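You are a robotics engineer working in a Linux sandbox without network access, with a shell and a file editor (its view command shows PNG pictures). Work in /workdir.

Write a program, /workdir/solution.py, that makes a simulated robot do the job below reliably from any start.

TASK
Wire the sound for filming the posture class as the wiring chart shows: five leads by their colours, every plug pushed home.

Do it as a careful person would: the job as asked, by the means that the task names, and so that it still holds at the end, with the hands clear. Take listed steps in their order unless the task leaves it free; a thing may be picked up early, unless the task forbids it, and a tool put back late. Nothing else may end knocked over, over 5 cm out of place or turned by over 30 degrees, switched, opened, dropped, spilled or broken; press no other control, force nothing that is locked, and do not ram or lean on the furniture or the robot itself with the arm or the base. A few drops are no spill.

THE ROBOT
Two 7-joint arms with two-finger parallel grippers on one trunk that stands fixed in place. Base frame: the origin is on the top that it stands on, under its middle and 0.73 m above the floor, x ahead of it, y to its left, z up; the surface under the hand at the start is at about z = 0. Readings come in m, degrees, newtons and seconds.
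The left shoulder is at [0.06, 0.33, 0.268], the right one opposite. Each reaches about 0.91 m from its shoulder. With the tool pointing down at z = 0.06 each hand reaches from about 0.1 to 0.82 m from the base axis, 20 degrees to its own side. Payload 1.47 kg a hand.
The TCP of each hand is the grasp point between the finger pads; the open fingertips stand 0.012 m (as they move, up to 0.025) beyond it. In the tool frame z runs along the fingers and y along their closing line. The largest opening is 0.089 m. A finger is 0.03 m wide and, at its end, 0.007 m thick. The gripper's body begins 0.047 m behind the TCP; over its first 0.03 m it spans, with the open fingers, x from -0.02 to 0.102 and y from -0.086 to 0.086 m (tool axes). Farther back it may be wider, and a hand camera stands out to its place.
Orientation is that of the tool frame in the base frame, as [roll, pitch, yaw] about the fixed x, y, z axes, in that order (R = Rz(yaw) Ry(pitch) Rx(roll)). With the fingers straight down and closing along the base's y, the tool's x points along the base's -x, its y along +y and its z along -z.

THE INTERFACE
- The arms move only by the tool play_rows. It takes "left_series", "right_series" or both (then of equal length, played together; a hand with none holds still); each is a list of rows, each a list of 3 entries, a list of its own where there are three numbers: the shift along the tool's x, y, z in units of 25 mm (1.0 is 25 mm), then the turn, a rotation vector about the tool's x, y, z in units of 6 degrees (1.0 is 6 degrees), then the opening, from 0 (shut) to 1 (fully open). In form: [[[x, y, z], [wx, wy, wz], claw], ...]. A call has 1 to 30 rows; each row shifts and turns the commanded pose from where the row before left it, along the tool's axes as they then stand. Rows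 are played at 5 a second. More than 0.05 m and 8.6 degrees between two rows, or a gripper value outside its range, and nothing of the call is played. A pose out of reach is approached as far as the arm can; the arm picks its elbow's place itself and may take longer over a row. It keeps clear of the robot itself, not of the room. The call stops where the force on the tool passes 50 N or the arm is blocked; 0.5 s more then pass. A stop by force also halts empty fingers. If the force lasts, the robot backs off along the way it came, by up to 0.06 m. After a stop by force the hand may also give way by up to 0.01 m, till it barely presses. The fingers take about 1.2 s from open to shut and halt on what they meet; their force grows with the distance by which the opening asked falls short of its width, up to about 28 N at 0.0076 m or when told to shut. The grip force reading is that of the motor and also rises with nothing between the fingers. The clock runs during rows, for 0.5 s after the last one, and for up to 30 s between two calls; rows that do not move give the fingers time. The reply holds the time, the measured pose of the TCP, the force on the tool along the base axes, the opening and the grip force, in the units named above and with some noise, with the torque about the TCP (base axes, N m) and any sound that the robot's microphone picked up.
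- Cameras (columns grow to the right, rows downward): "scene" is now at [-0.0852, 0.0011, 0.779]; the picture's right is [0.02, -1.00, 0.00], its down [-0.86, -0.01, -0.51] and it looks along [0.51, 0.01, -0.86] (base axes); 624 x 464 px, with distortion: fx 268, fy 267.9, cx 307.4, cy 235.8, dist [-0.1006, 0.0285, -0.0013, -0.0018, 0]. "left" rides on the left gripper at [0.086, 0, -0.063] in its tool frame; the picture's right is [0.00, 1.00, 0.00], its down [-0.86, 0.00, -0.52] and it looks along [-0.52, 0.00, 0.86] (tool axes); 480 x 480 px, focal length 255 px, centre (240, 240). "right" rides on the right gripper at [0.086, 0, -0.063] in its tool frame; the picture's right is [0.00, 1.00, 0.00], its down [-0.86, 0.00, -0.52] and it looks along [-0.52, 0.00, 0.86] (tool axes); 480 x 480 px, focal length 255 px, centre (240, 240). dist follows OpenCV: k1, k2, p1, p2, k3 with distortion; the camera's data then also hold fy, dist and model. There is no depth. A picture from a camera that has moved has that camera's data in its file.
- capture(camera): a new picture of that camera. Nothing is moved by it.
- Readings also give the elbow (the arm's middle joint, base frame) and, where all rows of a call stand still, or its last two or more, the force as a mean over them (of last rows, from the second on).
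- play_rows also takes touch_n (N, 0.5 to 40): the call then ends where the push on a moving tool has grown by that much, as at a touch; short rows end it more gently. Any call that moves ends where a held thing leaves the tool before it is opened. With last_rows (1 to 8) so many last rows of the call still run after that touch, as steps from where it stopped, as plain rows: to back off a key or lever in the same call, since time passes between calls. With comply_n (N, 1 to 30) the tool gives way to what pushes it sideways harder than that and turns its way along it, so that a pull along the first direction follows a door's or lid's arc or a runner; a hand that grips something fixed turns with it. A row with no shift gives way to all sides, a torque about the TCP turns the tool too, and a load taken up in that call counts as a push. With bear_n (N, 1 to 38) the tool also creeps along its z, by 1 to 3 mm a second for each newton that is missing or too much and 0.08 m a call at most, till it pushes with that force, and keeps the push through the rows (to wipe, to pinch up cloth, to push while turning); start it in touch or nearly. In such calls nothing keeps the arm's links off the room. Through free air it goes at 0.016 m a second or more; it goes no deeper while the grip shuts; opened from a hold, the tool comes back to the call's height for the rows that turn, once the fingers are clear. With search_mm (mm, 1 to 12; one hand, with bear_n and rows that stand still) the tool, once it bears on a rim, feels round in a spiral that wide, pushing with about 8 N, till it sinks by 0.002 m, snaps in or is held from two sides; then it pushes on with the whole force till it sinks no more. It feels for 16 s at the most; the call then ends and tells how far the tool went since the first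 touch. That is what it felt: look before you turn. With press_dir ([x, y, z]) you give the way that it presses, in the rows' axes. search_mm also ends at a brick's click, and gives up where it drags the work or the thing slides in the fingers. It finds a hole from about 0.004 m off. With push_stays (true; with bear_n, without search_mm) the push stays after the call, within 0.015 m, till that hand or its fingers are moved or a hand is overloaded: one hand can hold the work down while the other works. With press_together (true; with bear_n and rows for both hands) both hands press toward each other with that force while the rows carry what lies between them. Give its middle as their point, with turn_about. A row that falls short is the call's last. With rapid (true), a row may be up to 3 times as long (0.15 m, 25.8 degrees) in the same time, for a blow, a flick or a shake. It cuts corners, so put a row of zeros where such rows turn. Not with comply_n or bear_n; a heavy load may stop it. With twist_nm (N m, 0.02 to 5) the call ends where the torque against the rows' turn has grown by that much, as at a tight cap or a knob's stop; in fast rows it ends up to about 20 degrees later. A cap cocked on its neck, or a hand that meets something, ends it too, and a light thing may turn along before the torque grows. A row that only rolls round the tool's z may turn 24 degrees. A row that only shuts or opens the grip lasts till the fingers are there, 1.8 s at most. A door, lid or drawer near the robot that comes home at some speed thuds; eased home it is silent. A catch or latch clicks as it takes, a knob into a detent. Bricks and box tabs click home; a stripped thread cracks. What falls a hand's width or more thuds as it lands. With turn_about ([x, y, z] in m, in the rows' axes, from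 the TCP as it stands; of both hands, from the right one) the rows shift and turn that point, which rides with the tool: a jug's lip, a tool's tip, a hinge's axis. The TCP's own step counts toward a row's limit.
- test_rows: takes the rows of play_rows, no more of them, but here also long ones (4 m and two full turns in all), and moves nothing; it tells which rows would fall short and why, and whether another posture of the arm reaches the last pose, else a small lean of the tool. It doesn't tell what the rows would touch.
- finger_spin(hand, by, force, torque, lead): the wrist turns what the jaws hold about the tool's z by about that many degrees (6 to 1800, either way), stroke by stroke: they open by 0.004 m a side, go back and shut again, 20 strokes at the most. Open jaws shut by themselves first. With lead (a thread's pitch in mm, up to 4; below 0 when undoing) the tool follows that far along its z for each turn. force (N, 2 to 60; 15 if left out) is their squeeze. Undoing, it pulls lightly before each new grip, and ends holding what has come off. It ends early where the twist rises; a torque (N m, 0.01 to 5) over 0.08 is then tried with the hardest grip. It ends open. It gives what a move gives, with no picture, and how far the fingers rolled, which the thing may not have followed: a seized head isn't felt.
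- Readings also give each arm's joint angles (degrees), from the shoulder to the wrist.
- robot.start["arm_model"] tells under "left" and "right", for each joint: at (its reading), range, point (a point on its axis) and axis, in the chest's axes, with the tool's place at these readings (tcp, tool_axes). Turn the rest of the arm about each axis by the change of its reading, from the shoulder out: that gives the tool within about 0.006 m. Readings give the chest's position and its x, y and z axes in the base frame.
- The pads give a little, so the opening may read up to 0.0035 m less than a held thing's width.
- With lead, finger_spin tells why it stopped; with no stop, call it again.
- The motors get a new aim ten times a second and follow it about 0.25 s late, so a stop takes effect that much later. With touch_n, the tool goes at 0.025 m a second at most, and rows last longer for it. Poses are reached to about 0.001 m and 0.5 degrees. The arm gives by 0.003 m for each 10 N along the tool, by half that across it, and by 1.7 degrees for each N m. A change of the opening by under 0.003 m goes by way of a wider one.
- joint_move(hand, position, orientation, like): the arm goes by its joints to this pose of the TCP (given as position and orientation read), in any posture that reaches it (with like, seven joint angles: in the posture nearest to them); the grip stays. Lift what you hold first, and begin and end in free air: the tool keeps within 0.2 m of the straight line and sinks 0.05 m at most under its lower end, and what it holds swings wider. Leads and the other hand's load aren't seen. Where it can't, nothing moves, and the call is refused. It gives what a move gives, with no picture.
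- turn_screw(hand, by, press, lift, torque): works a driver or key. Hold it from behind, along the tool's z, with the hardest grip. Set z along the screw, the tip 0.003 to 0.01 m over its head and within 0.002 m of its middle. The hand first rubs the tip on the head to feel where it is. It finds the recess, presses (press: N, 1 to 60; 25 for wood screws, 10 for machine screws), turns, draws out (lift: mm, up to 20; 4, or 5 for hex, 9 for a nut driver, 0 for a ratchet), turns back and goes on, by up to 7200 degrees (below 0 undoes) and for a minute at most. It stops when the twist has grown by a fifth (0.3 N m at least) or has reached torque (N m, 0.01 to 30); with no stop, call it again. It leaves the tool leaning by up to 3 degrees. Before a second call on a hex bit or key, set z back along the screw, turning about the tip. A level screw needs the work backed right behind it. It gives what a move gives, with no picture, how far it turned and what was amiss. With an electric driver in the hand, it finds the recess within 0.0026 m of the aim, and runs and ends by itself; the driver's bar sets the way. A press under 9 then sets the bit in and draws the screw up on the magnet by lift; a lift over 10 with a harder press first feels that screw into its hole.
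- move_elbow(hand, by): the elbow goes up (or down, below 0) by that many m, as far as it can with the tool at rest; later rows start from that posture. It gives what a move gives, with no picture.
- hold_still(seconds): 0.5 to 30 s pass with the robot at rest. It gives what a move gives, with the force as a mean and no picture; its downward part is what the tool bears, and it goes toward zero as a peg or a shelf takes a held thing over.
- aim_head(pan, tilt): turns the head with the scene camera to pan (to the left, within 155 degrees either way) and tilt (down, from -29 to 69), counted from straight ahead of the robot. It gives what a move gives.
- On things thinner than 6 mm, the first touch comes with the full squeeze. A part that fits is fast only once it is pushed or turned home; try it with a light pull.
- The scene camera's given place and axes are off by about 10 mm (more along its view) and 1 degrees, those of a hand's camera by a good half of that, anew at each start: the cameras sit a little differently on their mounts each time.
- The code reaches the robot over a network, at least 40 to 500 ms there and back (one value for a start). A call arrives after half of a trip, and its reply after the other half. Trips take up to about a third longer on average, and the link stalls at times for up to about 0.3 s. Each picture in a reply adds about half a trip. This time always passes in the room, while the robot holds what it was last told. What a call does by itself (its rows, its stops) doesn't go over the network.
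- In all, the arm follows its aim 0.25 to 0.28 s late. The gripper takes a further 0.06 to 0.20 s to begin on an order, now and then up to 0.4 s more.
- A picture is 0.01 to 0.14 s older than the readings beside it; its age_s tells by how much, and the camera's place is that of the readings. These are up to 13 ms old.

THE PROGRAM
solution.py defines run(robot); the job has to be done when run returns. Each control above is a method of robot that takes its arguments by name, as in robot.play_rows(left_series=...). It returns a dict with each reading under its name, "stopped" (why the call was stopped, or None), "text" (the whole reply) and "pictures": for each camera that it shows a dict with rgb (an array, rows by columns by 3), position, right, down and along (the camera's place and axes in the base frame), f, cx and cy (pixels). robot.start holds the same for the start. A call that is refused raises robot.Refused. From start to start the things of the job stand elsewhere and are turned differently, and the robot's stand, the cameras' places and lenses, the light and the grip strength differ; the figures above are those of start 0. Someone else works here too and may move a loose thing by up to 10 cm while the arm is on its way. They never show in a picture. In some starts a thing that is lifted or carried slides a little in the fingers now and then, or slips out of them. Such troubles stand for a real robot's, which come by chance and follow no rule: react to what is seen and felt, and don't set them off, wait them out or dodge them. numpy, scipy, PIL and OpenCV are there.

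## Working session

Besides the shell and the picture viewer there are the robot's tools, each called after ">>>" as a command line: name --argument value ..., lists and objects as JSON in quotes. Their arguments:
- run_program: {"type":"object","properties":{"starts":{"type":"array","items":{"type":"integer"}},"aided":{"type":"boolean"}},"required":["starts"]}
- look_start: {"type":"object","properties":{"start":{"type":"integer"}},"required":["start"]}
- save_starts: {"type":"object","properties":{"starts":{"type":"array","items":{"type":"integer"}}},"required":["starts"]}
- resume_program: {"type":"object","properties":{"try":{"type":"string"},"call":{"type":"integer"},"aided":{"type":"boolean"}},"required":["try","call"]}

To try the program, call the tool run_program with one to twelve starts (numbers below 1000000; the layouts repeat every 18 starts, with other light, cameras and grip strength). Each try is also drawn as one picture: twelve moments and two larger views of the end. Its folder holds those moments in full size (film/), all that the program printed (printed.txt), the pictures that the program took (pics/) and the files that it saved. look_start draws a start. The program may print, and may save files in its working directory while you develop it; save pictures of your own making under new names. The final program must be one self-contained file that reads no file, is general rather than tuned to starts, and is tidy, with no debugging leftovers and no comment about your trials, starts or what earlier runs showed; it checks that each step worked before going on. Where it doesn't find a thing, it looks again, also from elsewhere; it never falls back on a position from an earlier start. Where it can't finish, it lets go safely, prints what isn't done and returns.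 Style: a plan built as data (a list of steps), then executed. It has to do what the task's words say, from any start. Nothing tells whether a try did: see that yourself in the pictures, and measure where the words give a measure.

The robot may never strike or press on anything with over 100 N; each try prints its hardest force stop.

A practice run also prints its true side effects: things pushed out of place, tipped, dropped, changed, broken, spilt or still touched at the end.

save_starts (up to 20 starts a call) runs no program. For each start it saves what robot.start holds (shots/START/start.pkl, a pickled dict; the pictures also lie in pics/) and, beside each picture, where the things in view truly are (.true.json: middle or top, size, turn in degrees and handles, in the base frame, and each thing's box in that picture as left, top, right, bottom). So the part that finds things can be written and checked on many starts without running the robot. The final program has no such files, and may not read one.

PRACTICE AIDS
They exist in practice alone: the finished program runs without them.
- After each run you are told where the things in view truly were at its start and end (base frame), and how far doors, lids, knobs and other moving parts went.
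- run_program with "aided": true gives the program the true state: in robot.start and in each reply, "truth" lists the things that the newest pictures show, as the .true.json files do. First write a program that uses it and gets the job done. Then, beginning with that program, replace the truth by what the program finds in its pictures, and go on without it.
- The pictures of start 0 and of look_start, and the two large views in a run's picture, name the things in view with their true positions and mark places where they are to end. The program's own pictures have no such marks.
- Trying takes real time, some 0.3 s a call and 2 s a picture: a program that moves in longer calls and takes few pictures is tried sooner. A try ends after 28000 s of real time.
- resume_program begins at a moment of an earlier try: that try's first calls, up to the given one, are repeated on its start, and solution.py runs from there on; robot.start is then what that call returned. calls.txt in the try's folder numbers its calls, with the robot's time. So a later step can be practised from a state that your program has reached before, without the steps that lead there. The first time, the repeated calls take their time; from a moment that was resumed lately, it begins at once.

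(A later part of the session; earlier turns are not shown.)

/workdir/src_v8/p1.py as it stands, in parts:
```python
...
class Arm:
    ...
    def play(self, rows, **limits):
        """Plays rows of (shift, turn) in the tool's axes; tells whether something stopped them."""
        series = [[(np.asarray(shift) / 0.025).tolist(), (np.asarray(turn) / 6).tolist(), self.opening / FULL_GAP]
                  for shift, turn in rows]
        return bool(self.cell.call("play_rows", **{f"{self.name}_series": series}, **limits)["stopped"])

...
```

>>> run_program --starts '[99,100,101,102,103,104,105,106,107,108,109,110]' --aided false

```text
start 99: the program ran to its end; ended at 1181 s after 703 calls; force stops 0; side effects: none; picture: runs/053_start99/film.png
truly, at the start (base frame, m): red lead middle [0.213, -0.086, 0.003]; red plug middle [0.237, 0.216, 0.007], turned -4.0 degrees; red plug middle [0.188, -0.386, 0.007], turned 174.0 degrees; yellow lead middle [0.171, 0.095, 0.003]; yellow plug middle [0.217, 0.33, 0.006], turned 7.0 degrees; yellow plug middle [0.124, -0.139, 0.006], turned -2.0 degrees; green lead middle [0.302, -0.142, 0.005]; green plug middle [0.25, 0.059, 0.006], turned 26.0 degrees; green plug middle [0.306, -0.362, 0.006], turned -173.0 degrees; blue lead middle [0.178, -0.065, 0.003]; blue plug middle [0.193, 0.148, 0.006], turned 174.0 degrees; blue plug middle [0.165, -0.279, 0.006], turned -1.0 degrees; purple lead middle [0.286, 0.0, 0.003]; purple plug middle [0.276, 0.265, 0.007], turned -178.0 degrees; purple plug middle [0.27, -0.262, 0.008], turned -26.0 degrees; music player middle [0.409, 0.097, 0.054], turned -93.0 degrees
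truly, at the end (base frame, m): red lead middle [0.399, 0.119, 0.094]; red plug middle [0.409, 0.302, 0.046], turned -42.0 degrees; red plug middle [0.365, -0.022, 0.052], turned 174.0 degrees; yellow lead middle [0.443, 0.092, 0.111]; yellow plug middle [0.371, 0.2, 0.05], turned 20.0 degrees; yellow plug middle [0.365, 0.016, 0.06], turned 157.0 degrees; green lead middle [0.421, -0.004, 0.141]; green plug middle [0.383, 0.098, 0.044], turned 32.0 degrees; green plug middle [0.365, -0.06, 0.06], turned 52.0 degrees; blue lead middle [0.418, -0.168, 0.147]; blue plug middle [0.365, -0.136, 0.06], turned 42.0 degrees; blue plug middle [0.374, -0.221, 0.042], turned 159.0 degrees; purple lead middle [0.411, -0.241, 0.081]; purple plug middle [0.365, -0.098, 0.052], turned -79.0 degrees; purple plug middle [0.423, -0.342, 0.074], turned -126.0 degrees; barrel roller middle [0.22, -0.635, 0.026], turned -180.0 degrees
All ten plugs are home.

start 100: the program ran to its end; ended at 1255 s after 732 calls; force stops 0; side effects: none; picture: runs/053_start100/film.png
truly, at the start (base frame, m): red lead middle [0.321, -0.073, 0.003]; red plug middle [0.286, 0.226, 0.007], turned 9.0 degrees; red plug middle [0.369, -0.37, 0.007], turned -172.0 degrees; yellow lead middle [0.17, 0.067, 0.003]; yellow plug middle [0.205, 0.298, 0.006], turned 19.0 degrees; yellow plug middle [0.049, -0.12, 0.006], turned -54.0 degrees; green lead middle [0.349, -0.003, 0.003]; green plug middle [0.333, 0.219, 0.006], turned -10.0 degrees; green plug middle [0.359, -0.224, 0.006], turned 171.0 degrees; blue lead middle [0.208, -0.068, 0.003]; blue plug middle [0.261, 0.139, 0.006], turned 165.0 degrees; blue plug middle [0.157, -0.276, 0.006], turned -12.0 degrees;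 purple lead middle [0.356, 0.065, 0.004]; purple plug middle [0.386, 0.326, 0.007], turned -4.0 degrees; purple plug middle [0.312, -0.196, 0.007], turned 178.0 degrees; video camera middle [0.446, -0.235, 0.058], turned -90.0 degrees
truly, at the end (base frame, m): red lead middle [0.459, 0.103, 0.104]; red plug middle [0.48, 0.301, 0.046], turned 29.0 degrees; red plug middle [0.42, -0.021, 0.052], turned 94.0 degrees; yellow lead middle [0.45, 0.071, 0.1]; yellow plug middle [0.421, 0.21, 0.05], turned 22.0 degrees; yellow plug middle [0.424, 0.017, 0.06], turned 70.0 degrees; green lead middle [0.445, -0.012, 0.077]; green plug middle [0.432, 0.101, 0.044], turned 7.0 degrees; green plug middle [0.417, -0.059, 0.06], turned 133.0 degrees; blue lead middle [0.456, -0.157, 0.137]; blue plug middle [0.41, -0.134, 0.06], turned -151.0 degrees; blue plug middle [0.415, -0.235, 0.042], turned 12.0 degrees; purple lead middle [0.416, -0.168, 0.106]; purple plug middle [0.413, -0.096, 0.052], turned 177.0 degrees; purple plug middle [0.436, -0.351, 0.074], turned 17.0 degrees; barrel roller middle [0.27, -0.635, 0.026], turned -180.0 degrees
All ten plugs are home.

start 101: the program ran to its end; ended at 1481 s after 783 calls; force stops 0; side effects: none; picture: runs/053_start101/film.png
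truly, at the start (base frame, m): red lead middle [0.228, 0.021, 0.003]; red plug middle [0.21, 0.322, 0.007], turned -168.0 degrees; red plug middle [0.236, -0.28, 0.008], turned -179.0 degrees; yellow lead middle [0.14, -0.026, 0.003]; yellow plug middle [0.134, 0.213, 0.006], turned 4.0 degrees; yellow plug middle [0.148, -0.265, 0.006], turned -175.0 degrees; green lead middle [0.309, -0.057, 0.003]; green plug middle [0.294, 0.167, 0.006], turned 7.0 degrees; green plug middle [0.323, -0.28, 0.006], turned 180.0 degrees; blue lead middle [0.124, -0.033, 0.006]; blue plug middle [-0.009, 0.101, 0.006], turned 76.0 degrees; blue plug middle [0.157, -0.237, 0.006], turned -177.0 degrees; purple lead middle [0.267, 0.041, 0.003]; purple plug middle [0.262, 0.308, 0.007], turned -180.0 degrees; purple plug middle [0.273, -0.226, 0.007], turned 2.0 degrees; video camera middle [0.402, -0.188, 0.058], turned -94.0 degrees
truly, at the end (base frame, m): red lead middle [0.353, 0.169, 0.066]; red plug middle [0.348, 0.352, 0.046], turned -55.0 degrees; red plug middle [0.372, 0.035, 0.052], turned -172.0 degrees; yellow lead middle [0.392, 0.129, 0.08]; yellow plug middle [0.366, 0.254, 0.05], turned 90.0 degrees; yellow plug middle [0.372, 0.073, 0.06], turned 9.0 degrees; green lead middle [0.409, 0.077, 0.148]; green plug middle [0.355, 0.166, 0.044], turned 24.0 degrees; green plug middle [0.372, -0.003, 0.06], turned 134.0 degrees; blue lead middle [0.428, -0.106, 0.124]; blue plug middle [0.372, -0.079, 0.06], turned 93.0 degrees; blue plug middle [0.371, -0.186, 0.042], turned 109.0 degrees; purple lead middle [0.423, -0.135, 0.114]; purple plug middle [0.372, -0.041, 0.052], turned -20.0 degrees; purple plug middle [0.376, -0.295, 0.074], turned -143.0 degrees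; barrel roller middle [0.22, -0.585, 0.026], turned -180.0 degrees
All ten plugs are home.

start 102: the program ran to its end; ended at 1433 s after 906 calls; force stops 0; side effects: none; picture: runs/053_start102/film.png
truly, at the start (base frame, m): red lead middle [0.275, 0.038, 0.003]; red plug middle [0.262, 0.34, 0.007], turned 3.0 degrees; red plug middle [0.287, -0.263, 0.007], turned -179.0 degrees; yellow lead middle [0.205, 0.192, 0.003]; yellow plug middle [0.199, 0.431, 0.006], turned 20.0 degrees; yellow plug middle [0.211, -0.047, 0.006], turned 11.0 degrees; green lead middle [0.346, -0.004, 0.003]; green plug middle [0.342, 0.221, 0.006], turned 4.0 degrees; green plug middle [0.348, -0.227, 0.006], turned 177.0 degrees; blue lead middle [0.236, -0.008, 0.003]; blue plug middle [0.232, 0.206, 0.006], turned 179.0 degrees; blue plug middle [0.241, -0.222, 0.006], turned 4.0 degrees; purple lead middle [0.315, 0.097, 0.003]; purple plug middle [0.32, 0.364, 0.007], turned 178.0 degrees; purple plug middle [0.311, -0.17, 0.007], turned 0.0 degrees; desk microphone middle [0.444, 0.413, 0.093], turned -76.0 degrees
truly, at the end (base frame, m): red lead middle [0.391, 0.223, 0.065]; red plug middle [0.414, 0.405, 0.046], turned -43.0 degrees; red plug middle [0.403, 0.075, 0.052], turned -138.0 degrees; yellow lead middle [0.468, 0.186, 0.154]; yellow plug middle [0.433, 0.3, 0.05], turned 39.0 degrees; yellow plug middle [0.406, 0.113, 0.06], turned 99.0 degrees; green lead middle [0.461, 0.094, 0.128]; green plug middle [0.415, 0.202, 0.044], turned 36.0 degrees; green plug middle [0.401, 0.037, 0.06], turned 84.0 degrees; blue lead middle [0.439, -0.073, 0.151]; blue plug middle [0.397, -0.038, 0.06], turned 98.0 degrees; blue plug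 middle [0.405, -0.146, 0.042], turned 169.0 degrees; purple lead middle [0.417, -0.086, 0.106]; purple plug middle [0.399, 0.0, 0.052], turned 70.0 degrees; purple plug middle [0.426, -0.255, 0.074], turned 153.0 degrees; barrel roller middle [0.27, -0.535, 0.026], turned -180.0 degrees
Setback in the step 'plug the green lead into MUSIC OUT': the pin did not find the hole.
Setback in the step 'plug the purple lead into SPKR': the purple plug is not where it was seen.
All ten plugs are home.

start 103: the program ran to its end; ended at 1374 s after 725 calls; force stops 0; side effects: none; picture: runs/053_start103/film.png
truly, at the start (base frame, m): red lead middle [0.285, -0.061, 0.004]; red plug middle [0.289, 0.24, 0.007], turned 179.0 degrees; red plug middle [0.29, -0.361, 0.007], turned 2.0 degrees; yellow lead middle [0.199, -0.069, 0.003]; yellow plug middle [0.229, 0.168, 0.006], turned 166.0 degrees; yellow plug middle [0.17, -0.306, 0.006], turned -4.0 degrees; green lead middle [0.361, -0.121, 0.003]; green plug middle [0.372, 0.103, 0.006], turned 0.0 degrees; green plug middle [0.348, -0.344, 0.006], turned 173.0 degrees; blue lead middle [0.225, -0.133, 0.004]; blue plug middle [0.184, 0.076, 0.006], turned -156.0 degrees; blue plug middle [0.236, -0.345, 0.006], turned 2.0 degrees; purple lead middle [0.285, -0.159, 0.003]; purple plug middle [0.31, 0.106, 0.007], turned 1.0 degrees; purple plug middle [0.248, -0.423, 0.007], turned 174.0 degrees; video camera middle [0.435, -0.268, 0.058], turned -92.0 degrees
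truly, at the end (base frame, m): red lead middle [0.421, 0.057, 0.078]; red plug middle [0.434, 0.256, 0.046], turned 31.0 degrees; red plug middle [0.414, -0.064, 0.052], turned 70.0 degrees; yellow lead middle [0.47, 0.035, 0.151]; yellow plug middle [0.426, 0.147, 0.05], turned 42.0 degrees; yellow plug middle [0.414, -0.026, 0.06], turned 86.0 degrees; green lead middle [0.447, -0.078, 0.103]; green plug middle [0.428, 0.051, 0.044], turned -8.0 degrees; green plug middle [0.413, -0.102, 0.061], turned 118.0 degrees; blue lead middle [0.462, -0.215, 0.142]; blue plug middle [0.412, -0.178, 0.06], turned 27.0 degrees; blue plug middle [0.404, -0.267, 0.042], turned 141.0 degrees; purple lead middle [0.465, -0.298, 0.088]; purple plug middle [0.412, -0.14, 0.052], turned 37.0 degrees; purple plug middle [0.544, -0.347, 0.074], turned 147.0 degrees; barrel roller middle [0.27, -0.685, 0.026], turned -180.0 degrees
truly, parts that move: room door lever turns from 0 (shut) to 40 (open) degrees: -0 at the start, -0 to -0 on the way, -0 at the end; light switch rocker turns from -7 (shut) to 7 (open) degrees: 7 at the start, 7 to 7 on the way, 7 at the end
Setback in the step 'plug the purple lead into SPKR IN': the purple plug could not be taken so that it fits SPKR IN.
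All ten plugs are home.

start 104: the program ran to its end; ended at 1136 s after 685 calls; force stops 0; side effects: none; picture: runs/053_start104/film.png
truly, at the start (base frame, m): red lead middle [0.244, -0.021, 0.003]; red plug middle [0.279, 0.279, 0.007], turned -6.0 degrees; red plug middle [0.207, -0.321, 0.007], turned 172.0 degrees; yellow lead middle [0.188, -0.038, 0.003]; yellow plug middle [0.219, 0.199, 0.006], turned 9.0 degrees; yellow plug middle [0.157, -0.275, 0.006], turned 0.0 degrees; green lead middle [0.359, -0.166, 0.003]; green plug middle [0.352, 0.058, 0.006], turned 5.0 degrees; green plug middle [0.364, -0.389, 0.006], turned 177.0 degrees; blue lead middle [0.291, -0.175, 0.003]; blue plug middle [0.265, 0.038, 0.006], turned -174.0 degrees; blue plug middle [0.319, -0.387, 0.006], turned 9.0 degrees; purple lead middle [0.319, 0.042, 0.003]; purple plug middle [0.323, 0.309, 0.008], turned 177.0 degrees; purple plug middle [0.315, -0.225, 0.008], turned 166.0 degrees; video camera middle [0.436, -0.216, 0.058], turned -87.0 degrees
truly, at the end (base frame, m): red lead middle [0.428, 0.122, 0.085]; red plug middle [0.404, 0.319, 0.046], turned -38.0 degrees; red plug middle [0.419, -0.013, 0.052], turned 168.0 degrees; yellow lead middle [0.476, 0.078, 0.123]; yellow plug middle [0.403, 0.191, 0.05], turned 43.0 degrees; yellow plug middle [0.419, 0.025, 0.06], turned 77.0 degrees; green lead middle [0.478, 0.004, 0.135]; green plug middle [0.429, 0.097, 0.044], turned 37.0 degrees; green plug middle [0.418, -0.051, 0.06], turned 97.0 degrees; blue lead middle [0.467, -0.181, 0.139]; blue plug middle [0.417, -0.127, 0.06], turned 26.0 degrees; blue plug middle [0.405, -0.218, 0.042], turned 155.0 degrees; purple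 lead middle [0.432, -0.184, 0.109]; purple plug middle [0.417, -0.089, 0.052], turned -46.0 degrees; purple plug middle [0.421, -0.321, 0.074], turned -136.0 degrees; barrel roller middle [0.27, -0.635, 0.026], turned -180.0 degrees
All ten plugs are home.

start 105: the program ran to its end; ended at 1442 s after 720 calls; force stops 0; side effects: none; picture: runs/053_start105/film.png
truly, at the start (base frame, m): red lead middle [0.237, 0.04, 0.003]; red plug middle [0.237, 0.342, 0.007], turned 1.0 degrees; red plug middle [0.237, -0.262, 0.007], turned 179.0 degrees; yellow lead middle [0.183, 0.05, 0.003]; yellow plug middle [0.19, 0.288, 0.006], turned 12.0 degrees; yellow plug middle [0.175, -0.189, 0.006], turned 15.0 degrees; green lead middle [0.318, -0.037, 0.003]; green plug middle [0.311, 0.188, 0.006], turned 5.0 degrees; green plug middle [0.323, -0.26, 0.006], turned 178.0 degrees; blue lead middle [0.231, -0.129, 0.005]; blue plug middle [0.196, 0.07, 0.006], turned -163.0 degrees; blue plug middle [0.287, -0.331, 0.006], turned 7.0 degrees; purple lead middle [0.283, 0.039, 0.003]; purple plug middle [0.29, 0.306, 0.007], turned 178.0 degrees; purple plug middle [0.276, -0.228, 0.007], turned -2.0 degrees; video camera middle [0.403, -0.184, 0.058], turned -93.0 degrees
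truly, at the end (base frame, m): red lead middle [0.382, 0.154, 0.087]; red plug middle [0.374, 0.342, 0.046], turned -46.0 degrees; red plug middle [0.363, 0.028, 0.052], turned 170.0 degrees; yellow lead middle [0.434, 0.134, 0.132]; yellow plug middle [0.379, 0.252, 0.05], turned 44.0 degrees; yellow plug middle [0.362, 0.066, 0.06], turned 90.0 degrees; green lead middle [0.414, 0.061, 0.14]; green plug middle [0.363, 0.159, 0.044], turned 28.0 degrees; green plug middle [0.366, -0.009, 0.06], turned 96.0 degrees; blue lead middle [0.329, -0.181, 0.077]; blue plug middle [0.37, -0.085, 0.06], turned -132.0 degrees; blue plug middle [0.372, -0.182, 0.042], turned -149.0 degrees; purple lead middle [0.366, -0.146, 0.106]; purple plug middle [0.368, -0.047, 0.052], turned -48.0 degrees; purple plug middle [0.402, -0.301, 0.074], turned 18.0 degrees; barrel roller middle [0.22, -0.586, 0.026], turned 180.0 degrees
truly, parts that move: room door lever turns from 0 (shut) to 40 (open) degrees: -0 at the start, -0 to -0 on the way, -0 at the end
All ten plugs are home.

start 106: the program ran to its end; ended at 1783 s after 1005 calls; force stops 0; side effects: none; picture: runs/053_start106/film.png
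truly, at the start (base frame, m): red lead middle [0.243, -0.057, 0.003]; red plug middle [0.277, 0.244, 0.007], turned -5.0 degrees; red plug middle [0.206, -0.357, 0.007], turned 172.0 degrees; yellow lead middle [0.2, 0.076, 0.003]; yellow plug middle [0.186, 0.315, 0.006], turned 5.0 degrees; yellow plug middle [0.214, -0.162, 0.006], turned -165.0 degrees; green lead middle [0.377, -0.092, 0.003]; green plug middle [0.357, 0.132, 0.006], turned 6.0 degrees; green plug middle [0.396, -0.314, 0.007], turned -139.0 degrees; blue lead middle [0.223, -0.111, 0.004]; blue plug middle [0.35, -0.054, 0.006], turned 57.0 degrees; blue plug middle [0.161, -0.303, 0.006], turned -12.0 degrees; purple lead middle [0.32, -0.028, 0.003]; purple plug middle [0.325, 0.239, 0.007], turned 178.0 degrees; purple plug middle [0.316, -0.295, 0.007], turned 0.0 degrees; video camera middle [0.435, -0.225, 0.059], turned -86.0 degrees
truly, at the end (base frame, m): red lead middle [0.401, 0.116, 0.059]; red plug middle [0.403, 0.308, 0.047], turned 41.0 degrees; red plug middle [0.415, -0.01, 0.053], turned 125.0 degrees; yellow lead middle [0.415, 0.056, 0.07]; yellow plug middle [0.421, 0.201, 0.05], turned 169.0 degrees; yellow plug middle [0.418, 0.028, 0.06], turned 79.0 degrees; green lead middle [0.354, -0.036, 0.021]; green plug middle [0.254, 0.123, 0.006], turned -114.0 degrees; green plug middle [0.353, -0.238, 0.01], turned -68.0 degrees; blue lead middle [0.39, -0.1, 0.068]; blue plug middle [0.408, -0.124, 0.06], turned -65.0 degrees; blue plug middle [0.357, -0.177, 0.044], turned -168.0 degrees; purple lead middle [0.414, -0.224, 0.089]; purple plug middle [0.41, -0.086, 0.052], turned 84.0 degrees; purple plug middle [0.486, -0.337, 0.074], turned -128.0 degrees; barrel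 roller middle [0.27, -0.635, 0.026], turned -180.0 degrees
truly, parts that move: room door lever turns from 0 (shut) to 40 (open) degrees: -0 at the start, -0 to -0 on the way, -0 at the end
Setback in the step 'free the leads that run under a device': the green lead is still held under the device with CAM IN.
Setback in the step 'free the leads that run under a device': no hand can get at the device with CAM IN.
Setback in the step 'free the leads that run under a device': no hand can get at the device with CAM IN.
Setback in the step 'free the leads that run under a device': no hand can get at the device with CAM IN.
The green lead is held fast under a device and was left there.
Not done: no plug is home in MUSIC OUT, MUSIC.

start 107: the program ran to its end; ended at 997 s after 624 calls; force stops 0; side effects: none; picture: runs/053_start107/film.png
truly, at the start (base frame, m): red lead middle [0.231, 0.066, 0.003]; red plug middle [0.268, 0.364, 0.007], turned -5.0 degrees; red plug middle [0.206, -0.23, 0.007], turned -169.0 degrees; yellow lead middle [0.178, 0.041, 0.003]; yellow plug middle [0.203, 0.275, 0.006], turned -179.0 degrees; yellow plug middle [0.157, -0.196, 0.006], turned -5.0 degrees; green lead middle [0.369, 0.08, 0.003]; green plug middle [0.378, 0.304, 0.006], turned 1.0 degrees; green plug middle [0.359, -0.143, 0.006], turned 174.0 degrees; blue lead middle [0.191, 0.054, 0.005]; blue plug middle [0.157, 0.261, 0.006], turned 176.0 degrees; blue plug middle [0.249, -0.151, 0.006], turned 12.0 degrees; purple lead middle [0.312, 0.126, 0.003]; purple plug middle [0.31, 0.393, 0.007], turned 180.0 degrees; purple plug middle [0.316, -0.141, 0.007], turned 2.0 degrees; desk microphone middle [0.51, 0.394, 0.093], turned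 -90.0 degrees
truly, at the end (base frame, m): red lead middle [0.417, 0.22, 0.069]; red plug middle [0.479, 0.394, 0.046], turned -46.0 degrees; red plug middle [0.416, 0.082, 0.052], turned -168.0 degrees; yellow lead middle [0.468, 0.18, 0.159]; yellow plug middle [0.431, 0.293, 0.05], turned -45.0 degrees; yellow plug middle [0.418, 0.12, 0.06], turned 167.0 degrees; green lead middle [0.462, 0.116, 0.154]; green plug middle [0.433, 0.201, 0.044], turned 23.0 degrees; green plug middle [0.414, 0.044, 0.06], turned 132.0 degrees; blue lead middle [0.453, -0.064, 0.153]; blue plug middle [0.41, -0.032, 0.06], turned 86.0 degrees; blue plug middle [0.424, -0.134, 0.042], turned 134.0 degrees; purple lead middle [0.462, -0.073, 0.127]; purple plug middle [0.412, 0.006, 0.052], turned 71.0 degrees; purple plug middle [0.41, -0.235, 0.074], turned 158.0 degrees; barrel roller middle [0.27, -0.535, 0.026], turned -180.0 degrees
All ten plugs are home.

start 108: the program ran to its end; ended at 1407 s after 855 calls; force stops 0; side effects: none; picture: runs/053_start108/film.png
truly, at the start (base frame, m): red lead middle [0.231, -0.038, 0.003]; red plug middle [0.273, 0.26, 0.007], turned -11.0 degrees; red plug middle [0.193, -0.337, 0.007], turned 171.0 degrees; yellow lead middle [0.179, 0.111, 0.003]; yellow plug middle [0.231, 0.344, 0.006], turned 3.0 degrees; yellow plug middle [0.127, -0.122, 0.006], turned -5.0 degrees; green lead middle [0.365, -0.107, 0.003]; green plug middle [0.362, 0.118, 0.006], turned 4.0 degrees; green plug middle [0.366, -0.33, 0.006], turned 176.0 degrees; blue lead middle [0.278, -0.074, 0.003]; blue plug middle [0.307, 0.136, 0.009], turned 4.0 degrees; blue plug middle [0.284, -0.287, 0.006], turned -179.0 degrees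; purple lead middle [0.309, 0.09, 0.003]; purple plug middle [0.301, 0.357, 0.008], turned 179.0 degrees; purple plug middle [0.317, -0.177, 0.008], turned 166.0 degrees; clip microphone receiver middle [0.451, 0.24, 0.057], turned -96.0 degrees
truly, at the end (base frame, m): red lead middle [0.416, 0.159, 0.073]; red plug middle [0.384, 0.341, 0.046], turned -45.0 degrees; red plug middle [0.415, 0.028, 0.052], turned -165.0 degrees; yellow lead middle [0.483, 0.122, 0.125]; yellow plug middle [0.424, 0.243, 0.05], turned 42.0 degrees; yellow plug middle [0.415, 0.066, 0.06], turned 86.0 degrees; green lead middle [0.477, 0.064, 0.132]; green plug middle [0.424, 0.152, 0.044], turned 8.0 degrees; green plug middle [0.415, -0.01, 0.06], turned 136.0 degrees; blue lead middle [0.453, -0.124, 0.151]; blue plug middle [0.415, -0.086, 0.06], turned 64.0 degrees; blue plug middle [0.405, -0.177, 0.042], turned 158.0 degrees; purple lead middle [0.436, -0.139, 0.103]; purple plug middle [0.415, -0.048, 0.052], turned -10.0 degrees; purple plug middle [0.465, -0.297, 0.074], turned -131.0 degrees; barrel roller middle [0.27, -0.586, 0.026], turned 180.0 degrees
Setback in the step 'plug the green lead into MUSIC OUT': the green plug is not where it was seen.
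Setback in the step 'plug the purple lead into SPKR': the fingers shut to 0 mm on the purple lead.
Setback in the step 'plug the purple lead into SPKR': the fingers shut to 0 mm on the purple lead.
Setback in the step 'plug the purple lead into SPKR': the hand met something over the purple plug.
Setback in the step 'plug the purple lead into SPKR': the fingers shut to 0 mm on the purple lead.
All ten plugs are home.

start 109: the program ran to its end; ended at 1068 s after 635 calls; force stops 0; side effects: none; picture: runs/053_start109/film.png
truly, at the start (base frame, m): red lead middle [0.26, -0.084, 0.003]; red plug middle [0.28, 0.217, 0.007], turned 170.0 degrees; red plug middle [0.251, -0.385, 0.008], turned 163.0 degrees; yellow lead middle [0.233, 0.11, 0.003]; yellow plug middle [0.295, 0.339, 0.006], turned -9.0 degrees; yellow plug middle [0.173, -0.12, 0.006], turned 148.0 degrees; green lead middle [0.355, -0.095, 0.003]; green plug middle [0.348, 0.13, 0.006], turned 5.0 degrees; green plug middle [0.361, -0.318, 0.006], turned 178.0 degrees; blue lead middle [0.2, -0.101, 0.004]; blue plug middle [0.099, 0.08, 0.006], turned -134.0 degrees; blue plug middle [0.229, -0.309, 0.006], turned -1.0 degrees; purple lead middle [0.316, -0.04, 0.003]; purple plug middle [0.326, 0.227, 0.007], turned 177.0 degrees; purple plug middle [0.309, -0.307, 0.007], turned -1.0 degrees; video camera middle [0.452, -0.245, 0.058], turned -83.0 degrees
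truly, at the end (base frame, m): red lead middle [0.423, 0.107, 0.084]; red plug middle [0.392, 0.296, 0.046], turned 41.0 degrees; red plug middle [0.402, -0.027, 0.052], turned 94.0 degrees; yellow lead middle [0.468, 0.082, 0.133]; yellow plug middle [0.413, 0.205, 0.05], turned 23.0 degrees; yellow plug middle [0.397, 0.01, 0.06], turned 138.0 degrees; green lead middle [0.465, -0.001, 0.14]; green plug middle [0.426, 0.101, 0.044], turned 8.0 degrees; green plug middle [0.407, -0.065, 0.06], turned 89.0 degrees; blue lead middle [0.452, -0.179, 0.155]; blue plug middle [0.418, -0.14, 0.06], turned 63.0 degrees; blue plug middle [0.421, -0.249, 0.042], turned 174.0 degrees; purple lead middle [0.49, -0.209, 0.14]; purple plug middle [0.413, -0.103, 0.052], turned -44.0 degrees; purple plug middle [0.415, -0.345, 0.074], turned -126.0 degrees; barrel roller middle [0.27, -0.635, 0.026], turned -180.0 degrees
All ten plugs are home.

start 110: the program ran to its end; ended at 2170 s after 1356 calls; force stops 0; side effects: none; picture: runs/053_start110/film.png
truly, at the start (base frame, m): red lead middle [0.241, -0.056, 0.003]; red plug middle [0.248, 0.234, 0.007], turned 11.0 degrees; red plug middle [0.224, -0.342, 0.007], turned -163.0 degrees; yellow lead middle [0.167, -0.065, 0.003]; yellow plug middle [0.178, 0.173, 0.006], turned 13.0 degrees; yellow plug middle [0.157, -0.304, 0.006], turned 5.0 degrees; green lead middle [0.33, -0.15, 0.004]; green plug middle [0.338, 0.074, 0.006], turned 177.0 degrees; green plug middle [0.319, -0.373, 0.006], turned -3.0 degrees; blue lead middle [0.237, -0.154, 0.004]; blue plug middle [0.229, 0.057, 0.006], turned 172.0 degrees; blue plug middle [0.258, -0.366, 0.006], turned 4.0 degrees; purple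 lead middle [0.311, -0.032, 0.003]; purple plug middle [0.309, 0.233, 0.007], turned -175.0 degrees; purple plug middle [0.319, -0.292, 0.007], turned -8.0 degrees; monitor speaker middle [0.498, -0.41, 0.041], turned -100.0 degrees
truly, at the end (base frame, m): red lead middle [0.419, 0.056, 0.089]; red plug middle [0.387, 0.252, 0.046], turned 32.0 degrees; red plug middle [0.413, -0.08, 0.052], turned 115.0 degrees; yellow lead middle [0.432, 0.02, 0.085]; yellow plug middle [0.415, 0.152, 0.05], turned 29.0 degrees; yellow plug middle [0.413, -0.042, 0.06], turned 98.0 degrees; green lead middle [0.464, -0.072, 0.083]; green plug middle [0.409, 0.053, 0.044], turned -5.0 degrees; green plug middle [0.414, -0.118, 0.06], turned 128.0 degrees; blue lead middle [0.45, -0.229, 0.156]; blue plug middle [0.415, -0.194, 0.06], turned 58.0 degrees; blue plug middle [0.415, -0.286, 0.042], turned 153.0 degrees; purple lead middle [0.493, -0.205, 0.093]; purple plug middle [0.422, 0.007, 0.019], turned 96.0 degrees; purple plug middle [0.473, -0.405, 0.074], turned 76.0 degrees; barrel roller middle [0.27, -0.686, 0.026], turned 180.0 degrees
Setback in the step 'plug the green lead into MUSIC': the green plug could not be taken so that it fits MUSIC.
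Setback in the step 'plug the purple lead into SPKR': no hand can get at the purple lead's end.
Setback in the step 'plug the purple lead into SPKR': no hand can get at the purple lead's end.
Setback in the step 'plug the purple lead into SPKR': no hand can get at the purple lead's end.
Setback in the step 'plug the purple lead into SPKR': no hand can get at the purple lead's end.
Setback in the step 'plug the blue lead into CAM': the pin did not find the hole.
Setback in the step 'plug the purple lead into SPKR': no hand can get at the purple lead's end.
Setback in the step 'plug the purple lead into SPKR': no hand can get at the purple lead's end.
Setback in the step 'plug the purple lead into SPKR': no hand can get at the purple lead's end.
Setback in the step 'plug the purple lead into SPKR': no hand can get at the purple lead's end.
Setback in the step 'plug the purple lead into SPKR': no hand can get at the purple lead's end.
Setback in the step 'plug the purple lead into SPKR': no hand can get at the purple lead's end.
Setback in the step 'plug the purple lead into SPKR': no hand can get at the purple lead's end.
Setback in the step 'plug the purple lead into SPKR': no hand can get at the purple lead's end.
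Setback in the step 'plug the purple lead into SPKR': no hand can get at the purple lead's end.
Setback in the step 'plug the purple lead into SPKR': no hand can get at the purple lead's end.
Setback in the step 'plug the purple lead into SPKR': no hand can get at the purple lead's end.
Setback in the step 'plug the purple lead into SPKR': no hand can get at the purple lead's end.
Not done: no plug is home in SPKR.
```

```bash
cd /workdir
ls runs/053_start110 runs/053_start110/film; ls runs/053_start110/pics | wc -l; cat pv.py; head -5 runs/053_start110/calls.txt | cut -c1-250
```

```text
runs/053_start110:
calls.txt
film
film.png
pics
printed.txt
solution.py

runs/053_start110/film:
00_0s.png
01_50s.png
02_126s.png
03_204s.png
04_316s.png
05_481s.png
06_743s.png
07_917s.png
08_1130s.png
09_1388s.png
10_1893s.png
11_2170s.png
534
# pv.py RUN cols size  start:time[:n][:o] ...   -> the n pictures from that time on (o = top-down ortho)
import sys,glob,cv2
from vu import *
def pictures(run,s):
    d='runs/%03d_start%s'%(int(run),s)
    ts=[(int(l.split()[0]),float(l.split()[1])) for l in open(d+'/calls.txt') if 'capture' in l]
    fs=[f for f in sorted(glob.glob(d+'/pics/*.png'),key=lambda f:int(f.split('/')[-1].split('_')[0])) if '/000_' not in f]
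    return list(zip(ts[-len(fs):],fs))
if __name__=='__main__':
  ims=[]; size=int(sys.argv[3])
  for a in sys.argv[4:]:
    a=a.split(':'); P=pictures(sys.argv[1],a[0]); n=int(a[2]) if len(a)>2 else 1
    sel=[p for p in P if p[0][1]>=float(a[1])][:n] if n>0 else [p for p in P if p[0][1]<=float(a[1])][n:]
    for (c,t),f in sel:
        im=cv2.imread(f)[:,:,::-1]
        if len(a)>3 and a[3]=='c': im=im[60:330,105:375]
        if len(a)>3 and a[3]=='h': im=im[170:440,105:375]
        im=cv2.resize((255*(im/255.)**.85).astype(np.uint8),(size,size),interpolation=cv2.INTER_AREA if size<len(im) else cv2.INTER_CUBIC).copy()
        cv2.putText(im,f'{a[0]} t{t:.0f} c{c} '+f.split('/')[-1][:-4],(3,14),0,0.5,(255,0,255),1); ims.append(im)
  save('a',tile(ims,int(sys.argv[2])))
1 1.5 s joint_move
2 3.0 s joint_move
3 3.1 s capture
4 5.5 s joint_move
5 5.7 s capture
```

View /workdir/runs/053_start110/film.png

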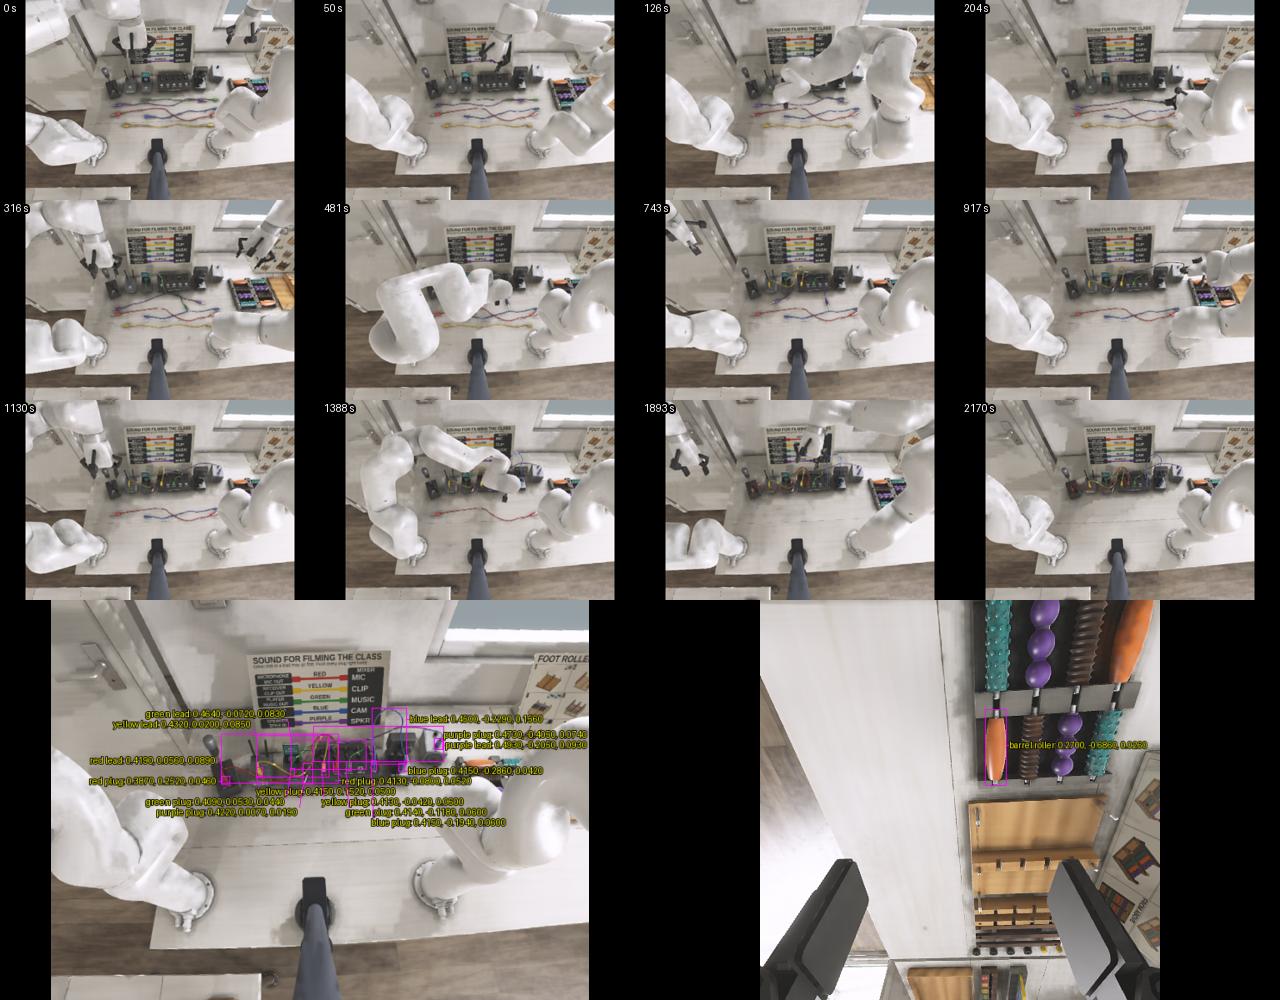

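View /workdir/runs/053_start106/film.png

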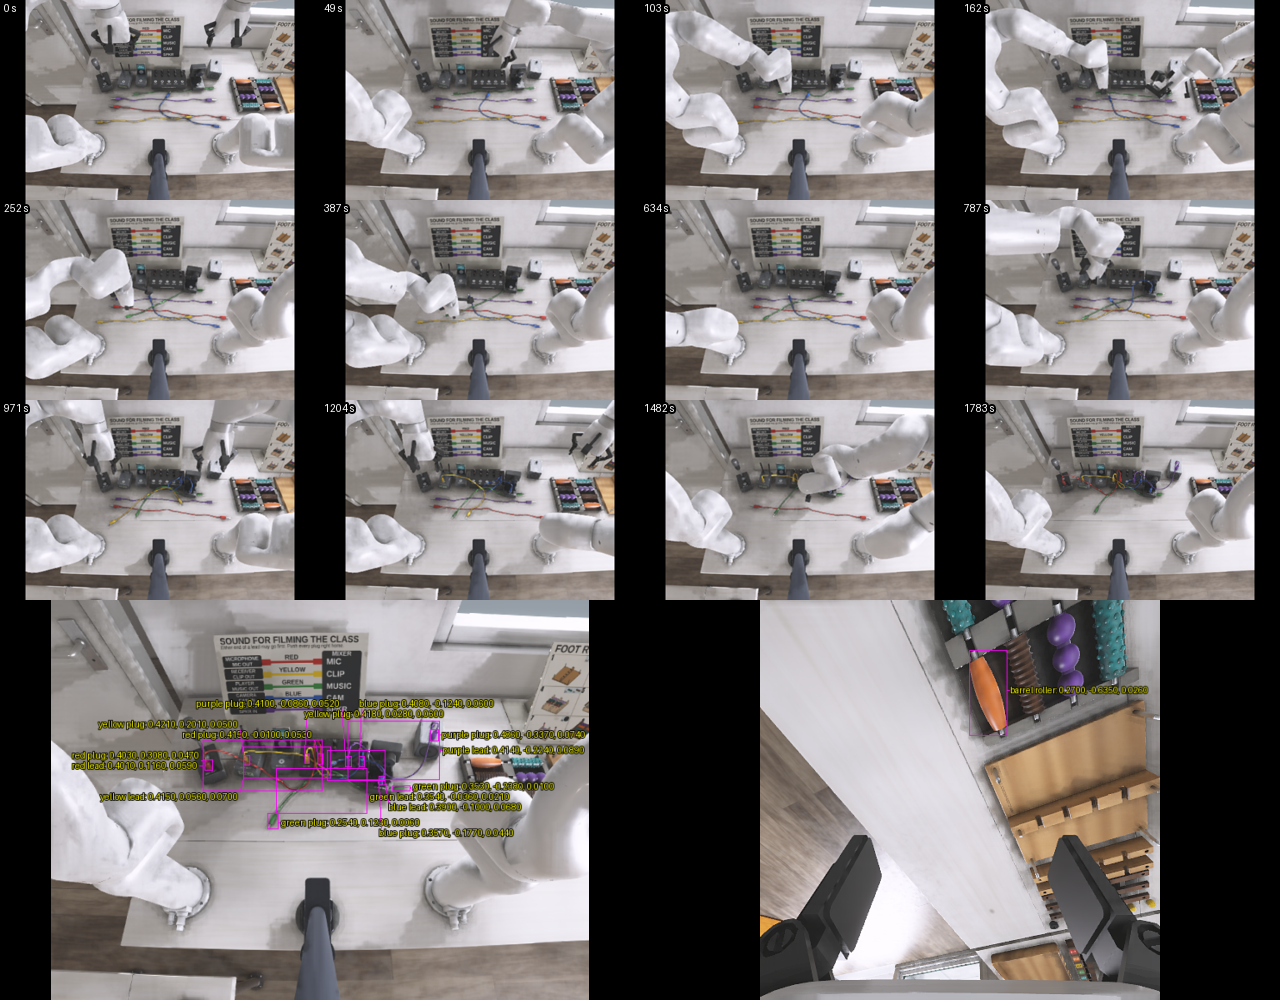

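```bash
cd /workdir && awk '$2>100 && $2<262' runs/053_start106/calls.txt | cut -c1-170 | awk '{printf "%s | ", $0} END {print ""}' | sed 's/play_rows/pr/g; s/ s / /g' | cut -c1-4000; timeout 60 python3 pv.py 53 4 400 110:800:8 110:925:4
```

```text
63 100.7 pr | 64 103.4 joint_move | 65 105.9 joint_move | 66 107.7 joint_move | 67 109.5 joint_move | 68 111.2 joint_move | 69 115.4 pr | 70 116.4 pr | 71 118.1 pr | 72 119.9 pr | 73 121.5 pr | 74 124.8 pr | 75 126.3 pr | 76 127.8 pr | 77 129.2 pr | 78 130.7 pr | 79 132.0 pr | 80 133.5 pr | 81 135.0 pr | 82 136.3 pr | 83 138.4 pr | 84 140.1 pr | 85 141.7 pr | 86 143.4 pr | 87 145.1 pr | 88 146.7 pr | 89 148.4 pr | 90 150.2 pr | 91 151.9 pr | 92 153.6 pr | 93 155.2 pr | 94 156.9 pr | 95 158.6 pr | 96 160.2 pr | 97 161.9 pr | 98 163.6 pr | 99 165.2 pr | 100 166.9 pr | 101 168.6 pr | 102 170.1 pr | 103 171.8 pr | 104 173.5 pr | 105 175.3 pr | 106 177.0 pr | 107 178.6 pr | 108 180.3 pr | 109 182.5 pr | 110 184.1 pr | 111 186.1 pr | 112 188.2 pr | 113 190.3 pr | 114 192.5 pr | 115 193.8 pr | 116 195.9 pr | 117 197.6 pr | 118 199.0 pr | 119 201.1 pr | 120 203.1 pr | 121 205.2 pr | 122 207.3 pr | 123 211.5 pr | 124 213.2 pr | 125 214.4 pr | 126 216.1 pr | 127 217.4 pr | 128 218.8 pr | 129 220.4 pr | 130 221.9 pr | 131 223.2 pr | 132 226.9 pr | 133 228.8 pr | 134 230.6 pr | 135 232.3 pr | 136 233.8 pr | 137 235.7 joint_move | 138 237.4 joint_move | 139 238.9 joint_move | 140 240.6 joint_move | 141 242.2 joint_move | 142 243.3 pr | 143 246.2 joint_move | 144 248.7 pr | 145 249.9 pr | 146 252.0 pr | 147 254.9 joint_move | 148 256.7 pr | 149 256.9 capture | 150 259.9 joint_move | 
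```

View /workdir/v/a.png

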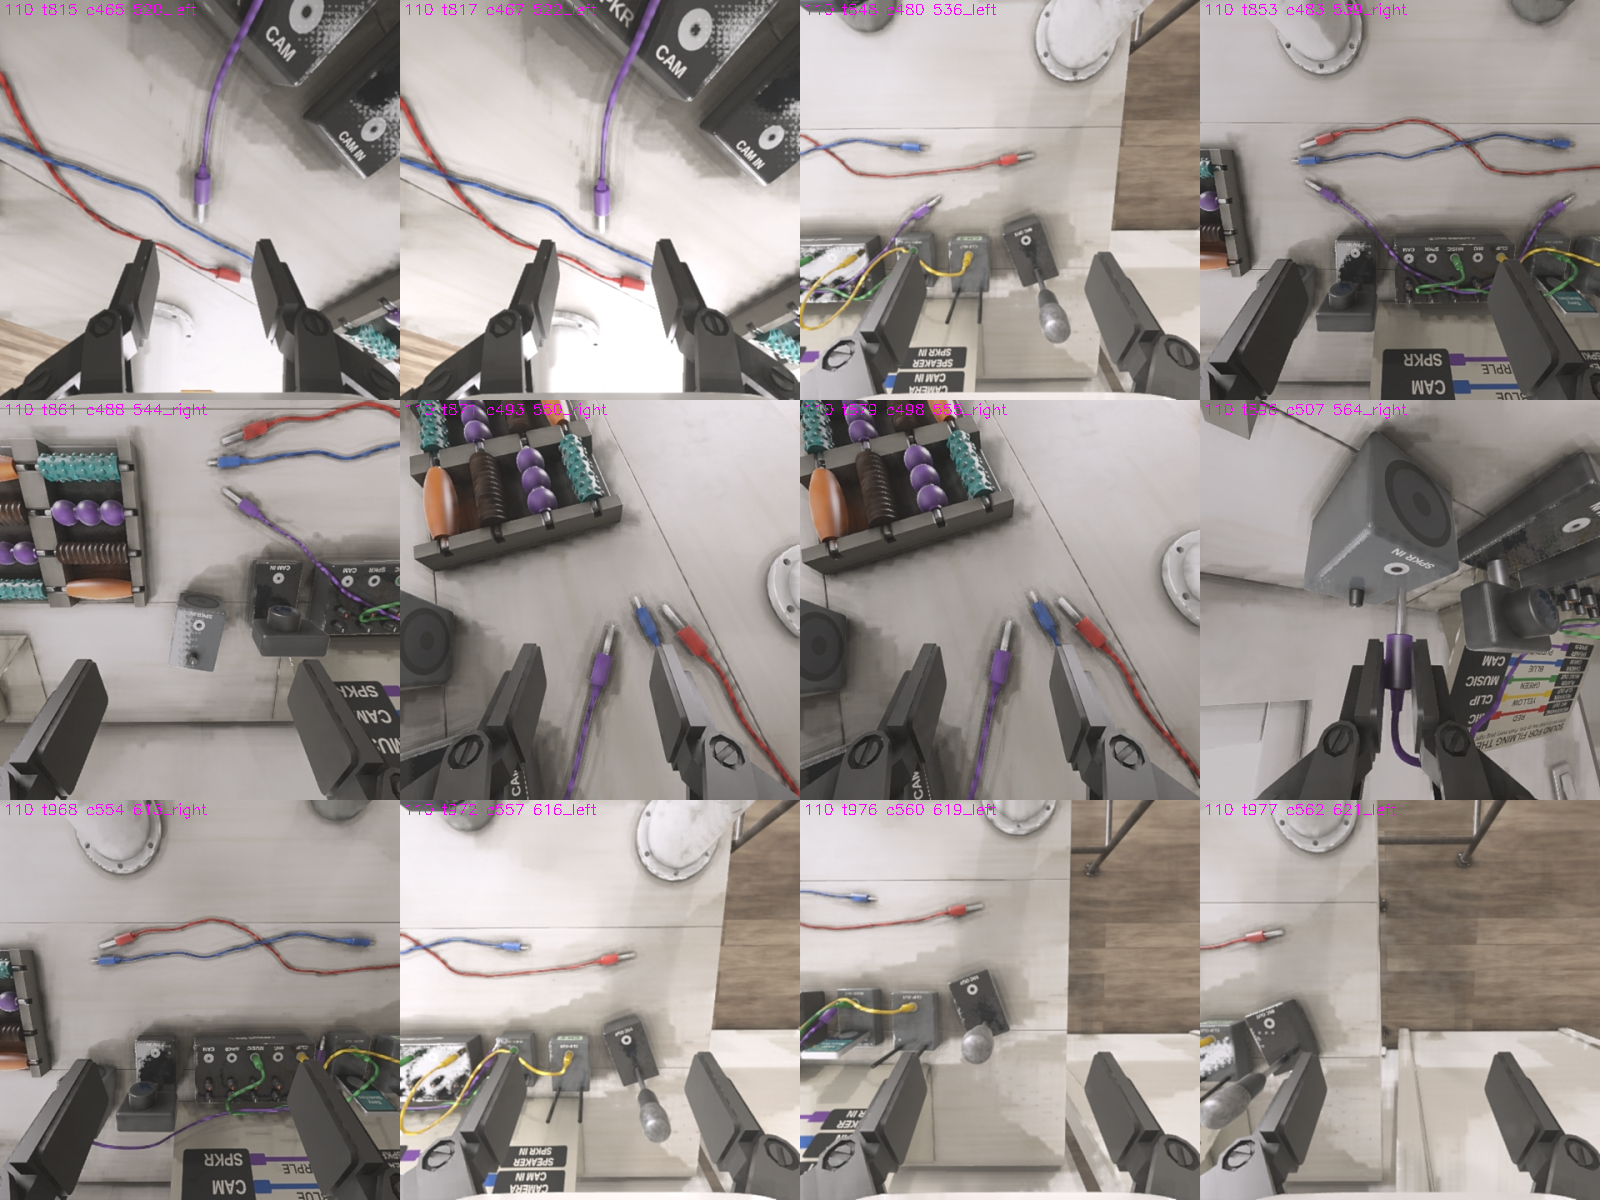

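```bash
cd /workdir && cmp solution.py final_v8.py && cmp solution.py runs/053_start99/solution.py && echo same
```

```text
same
```

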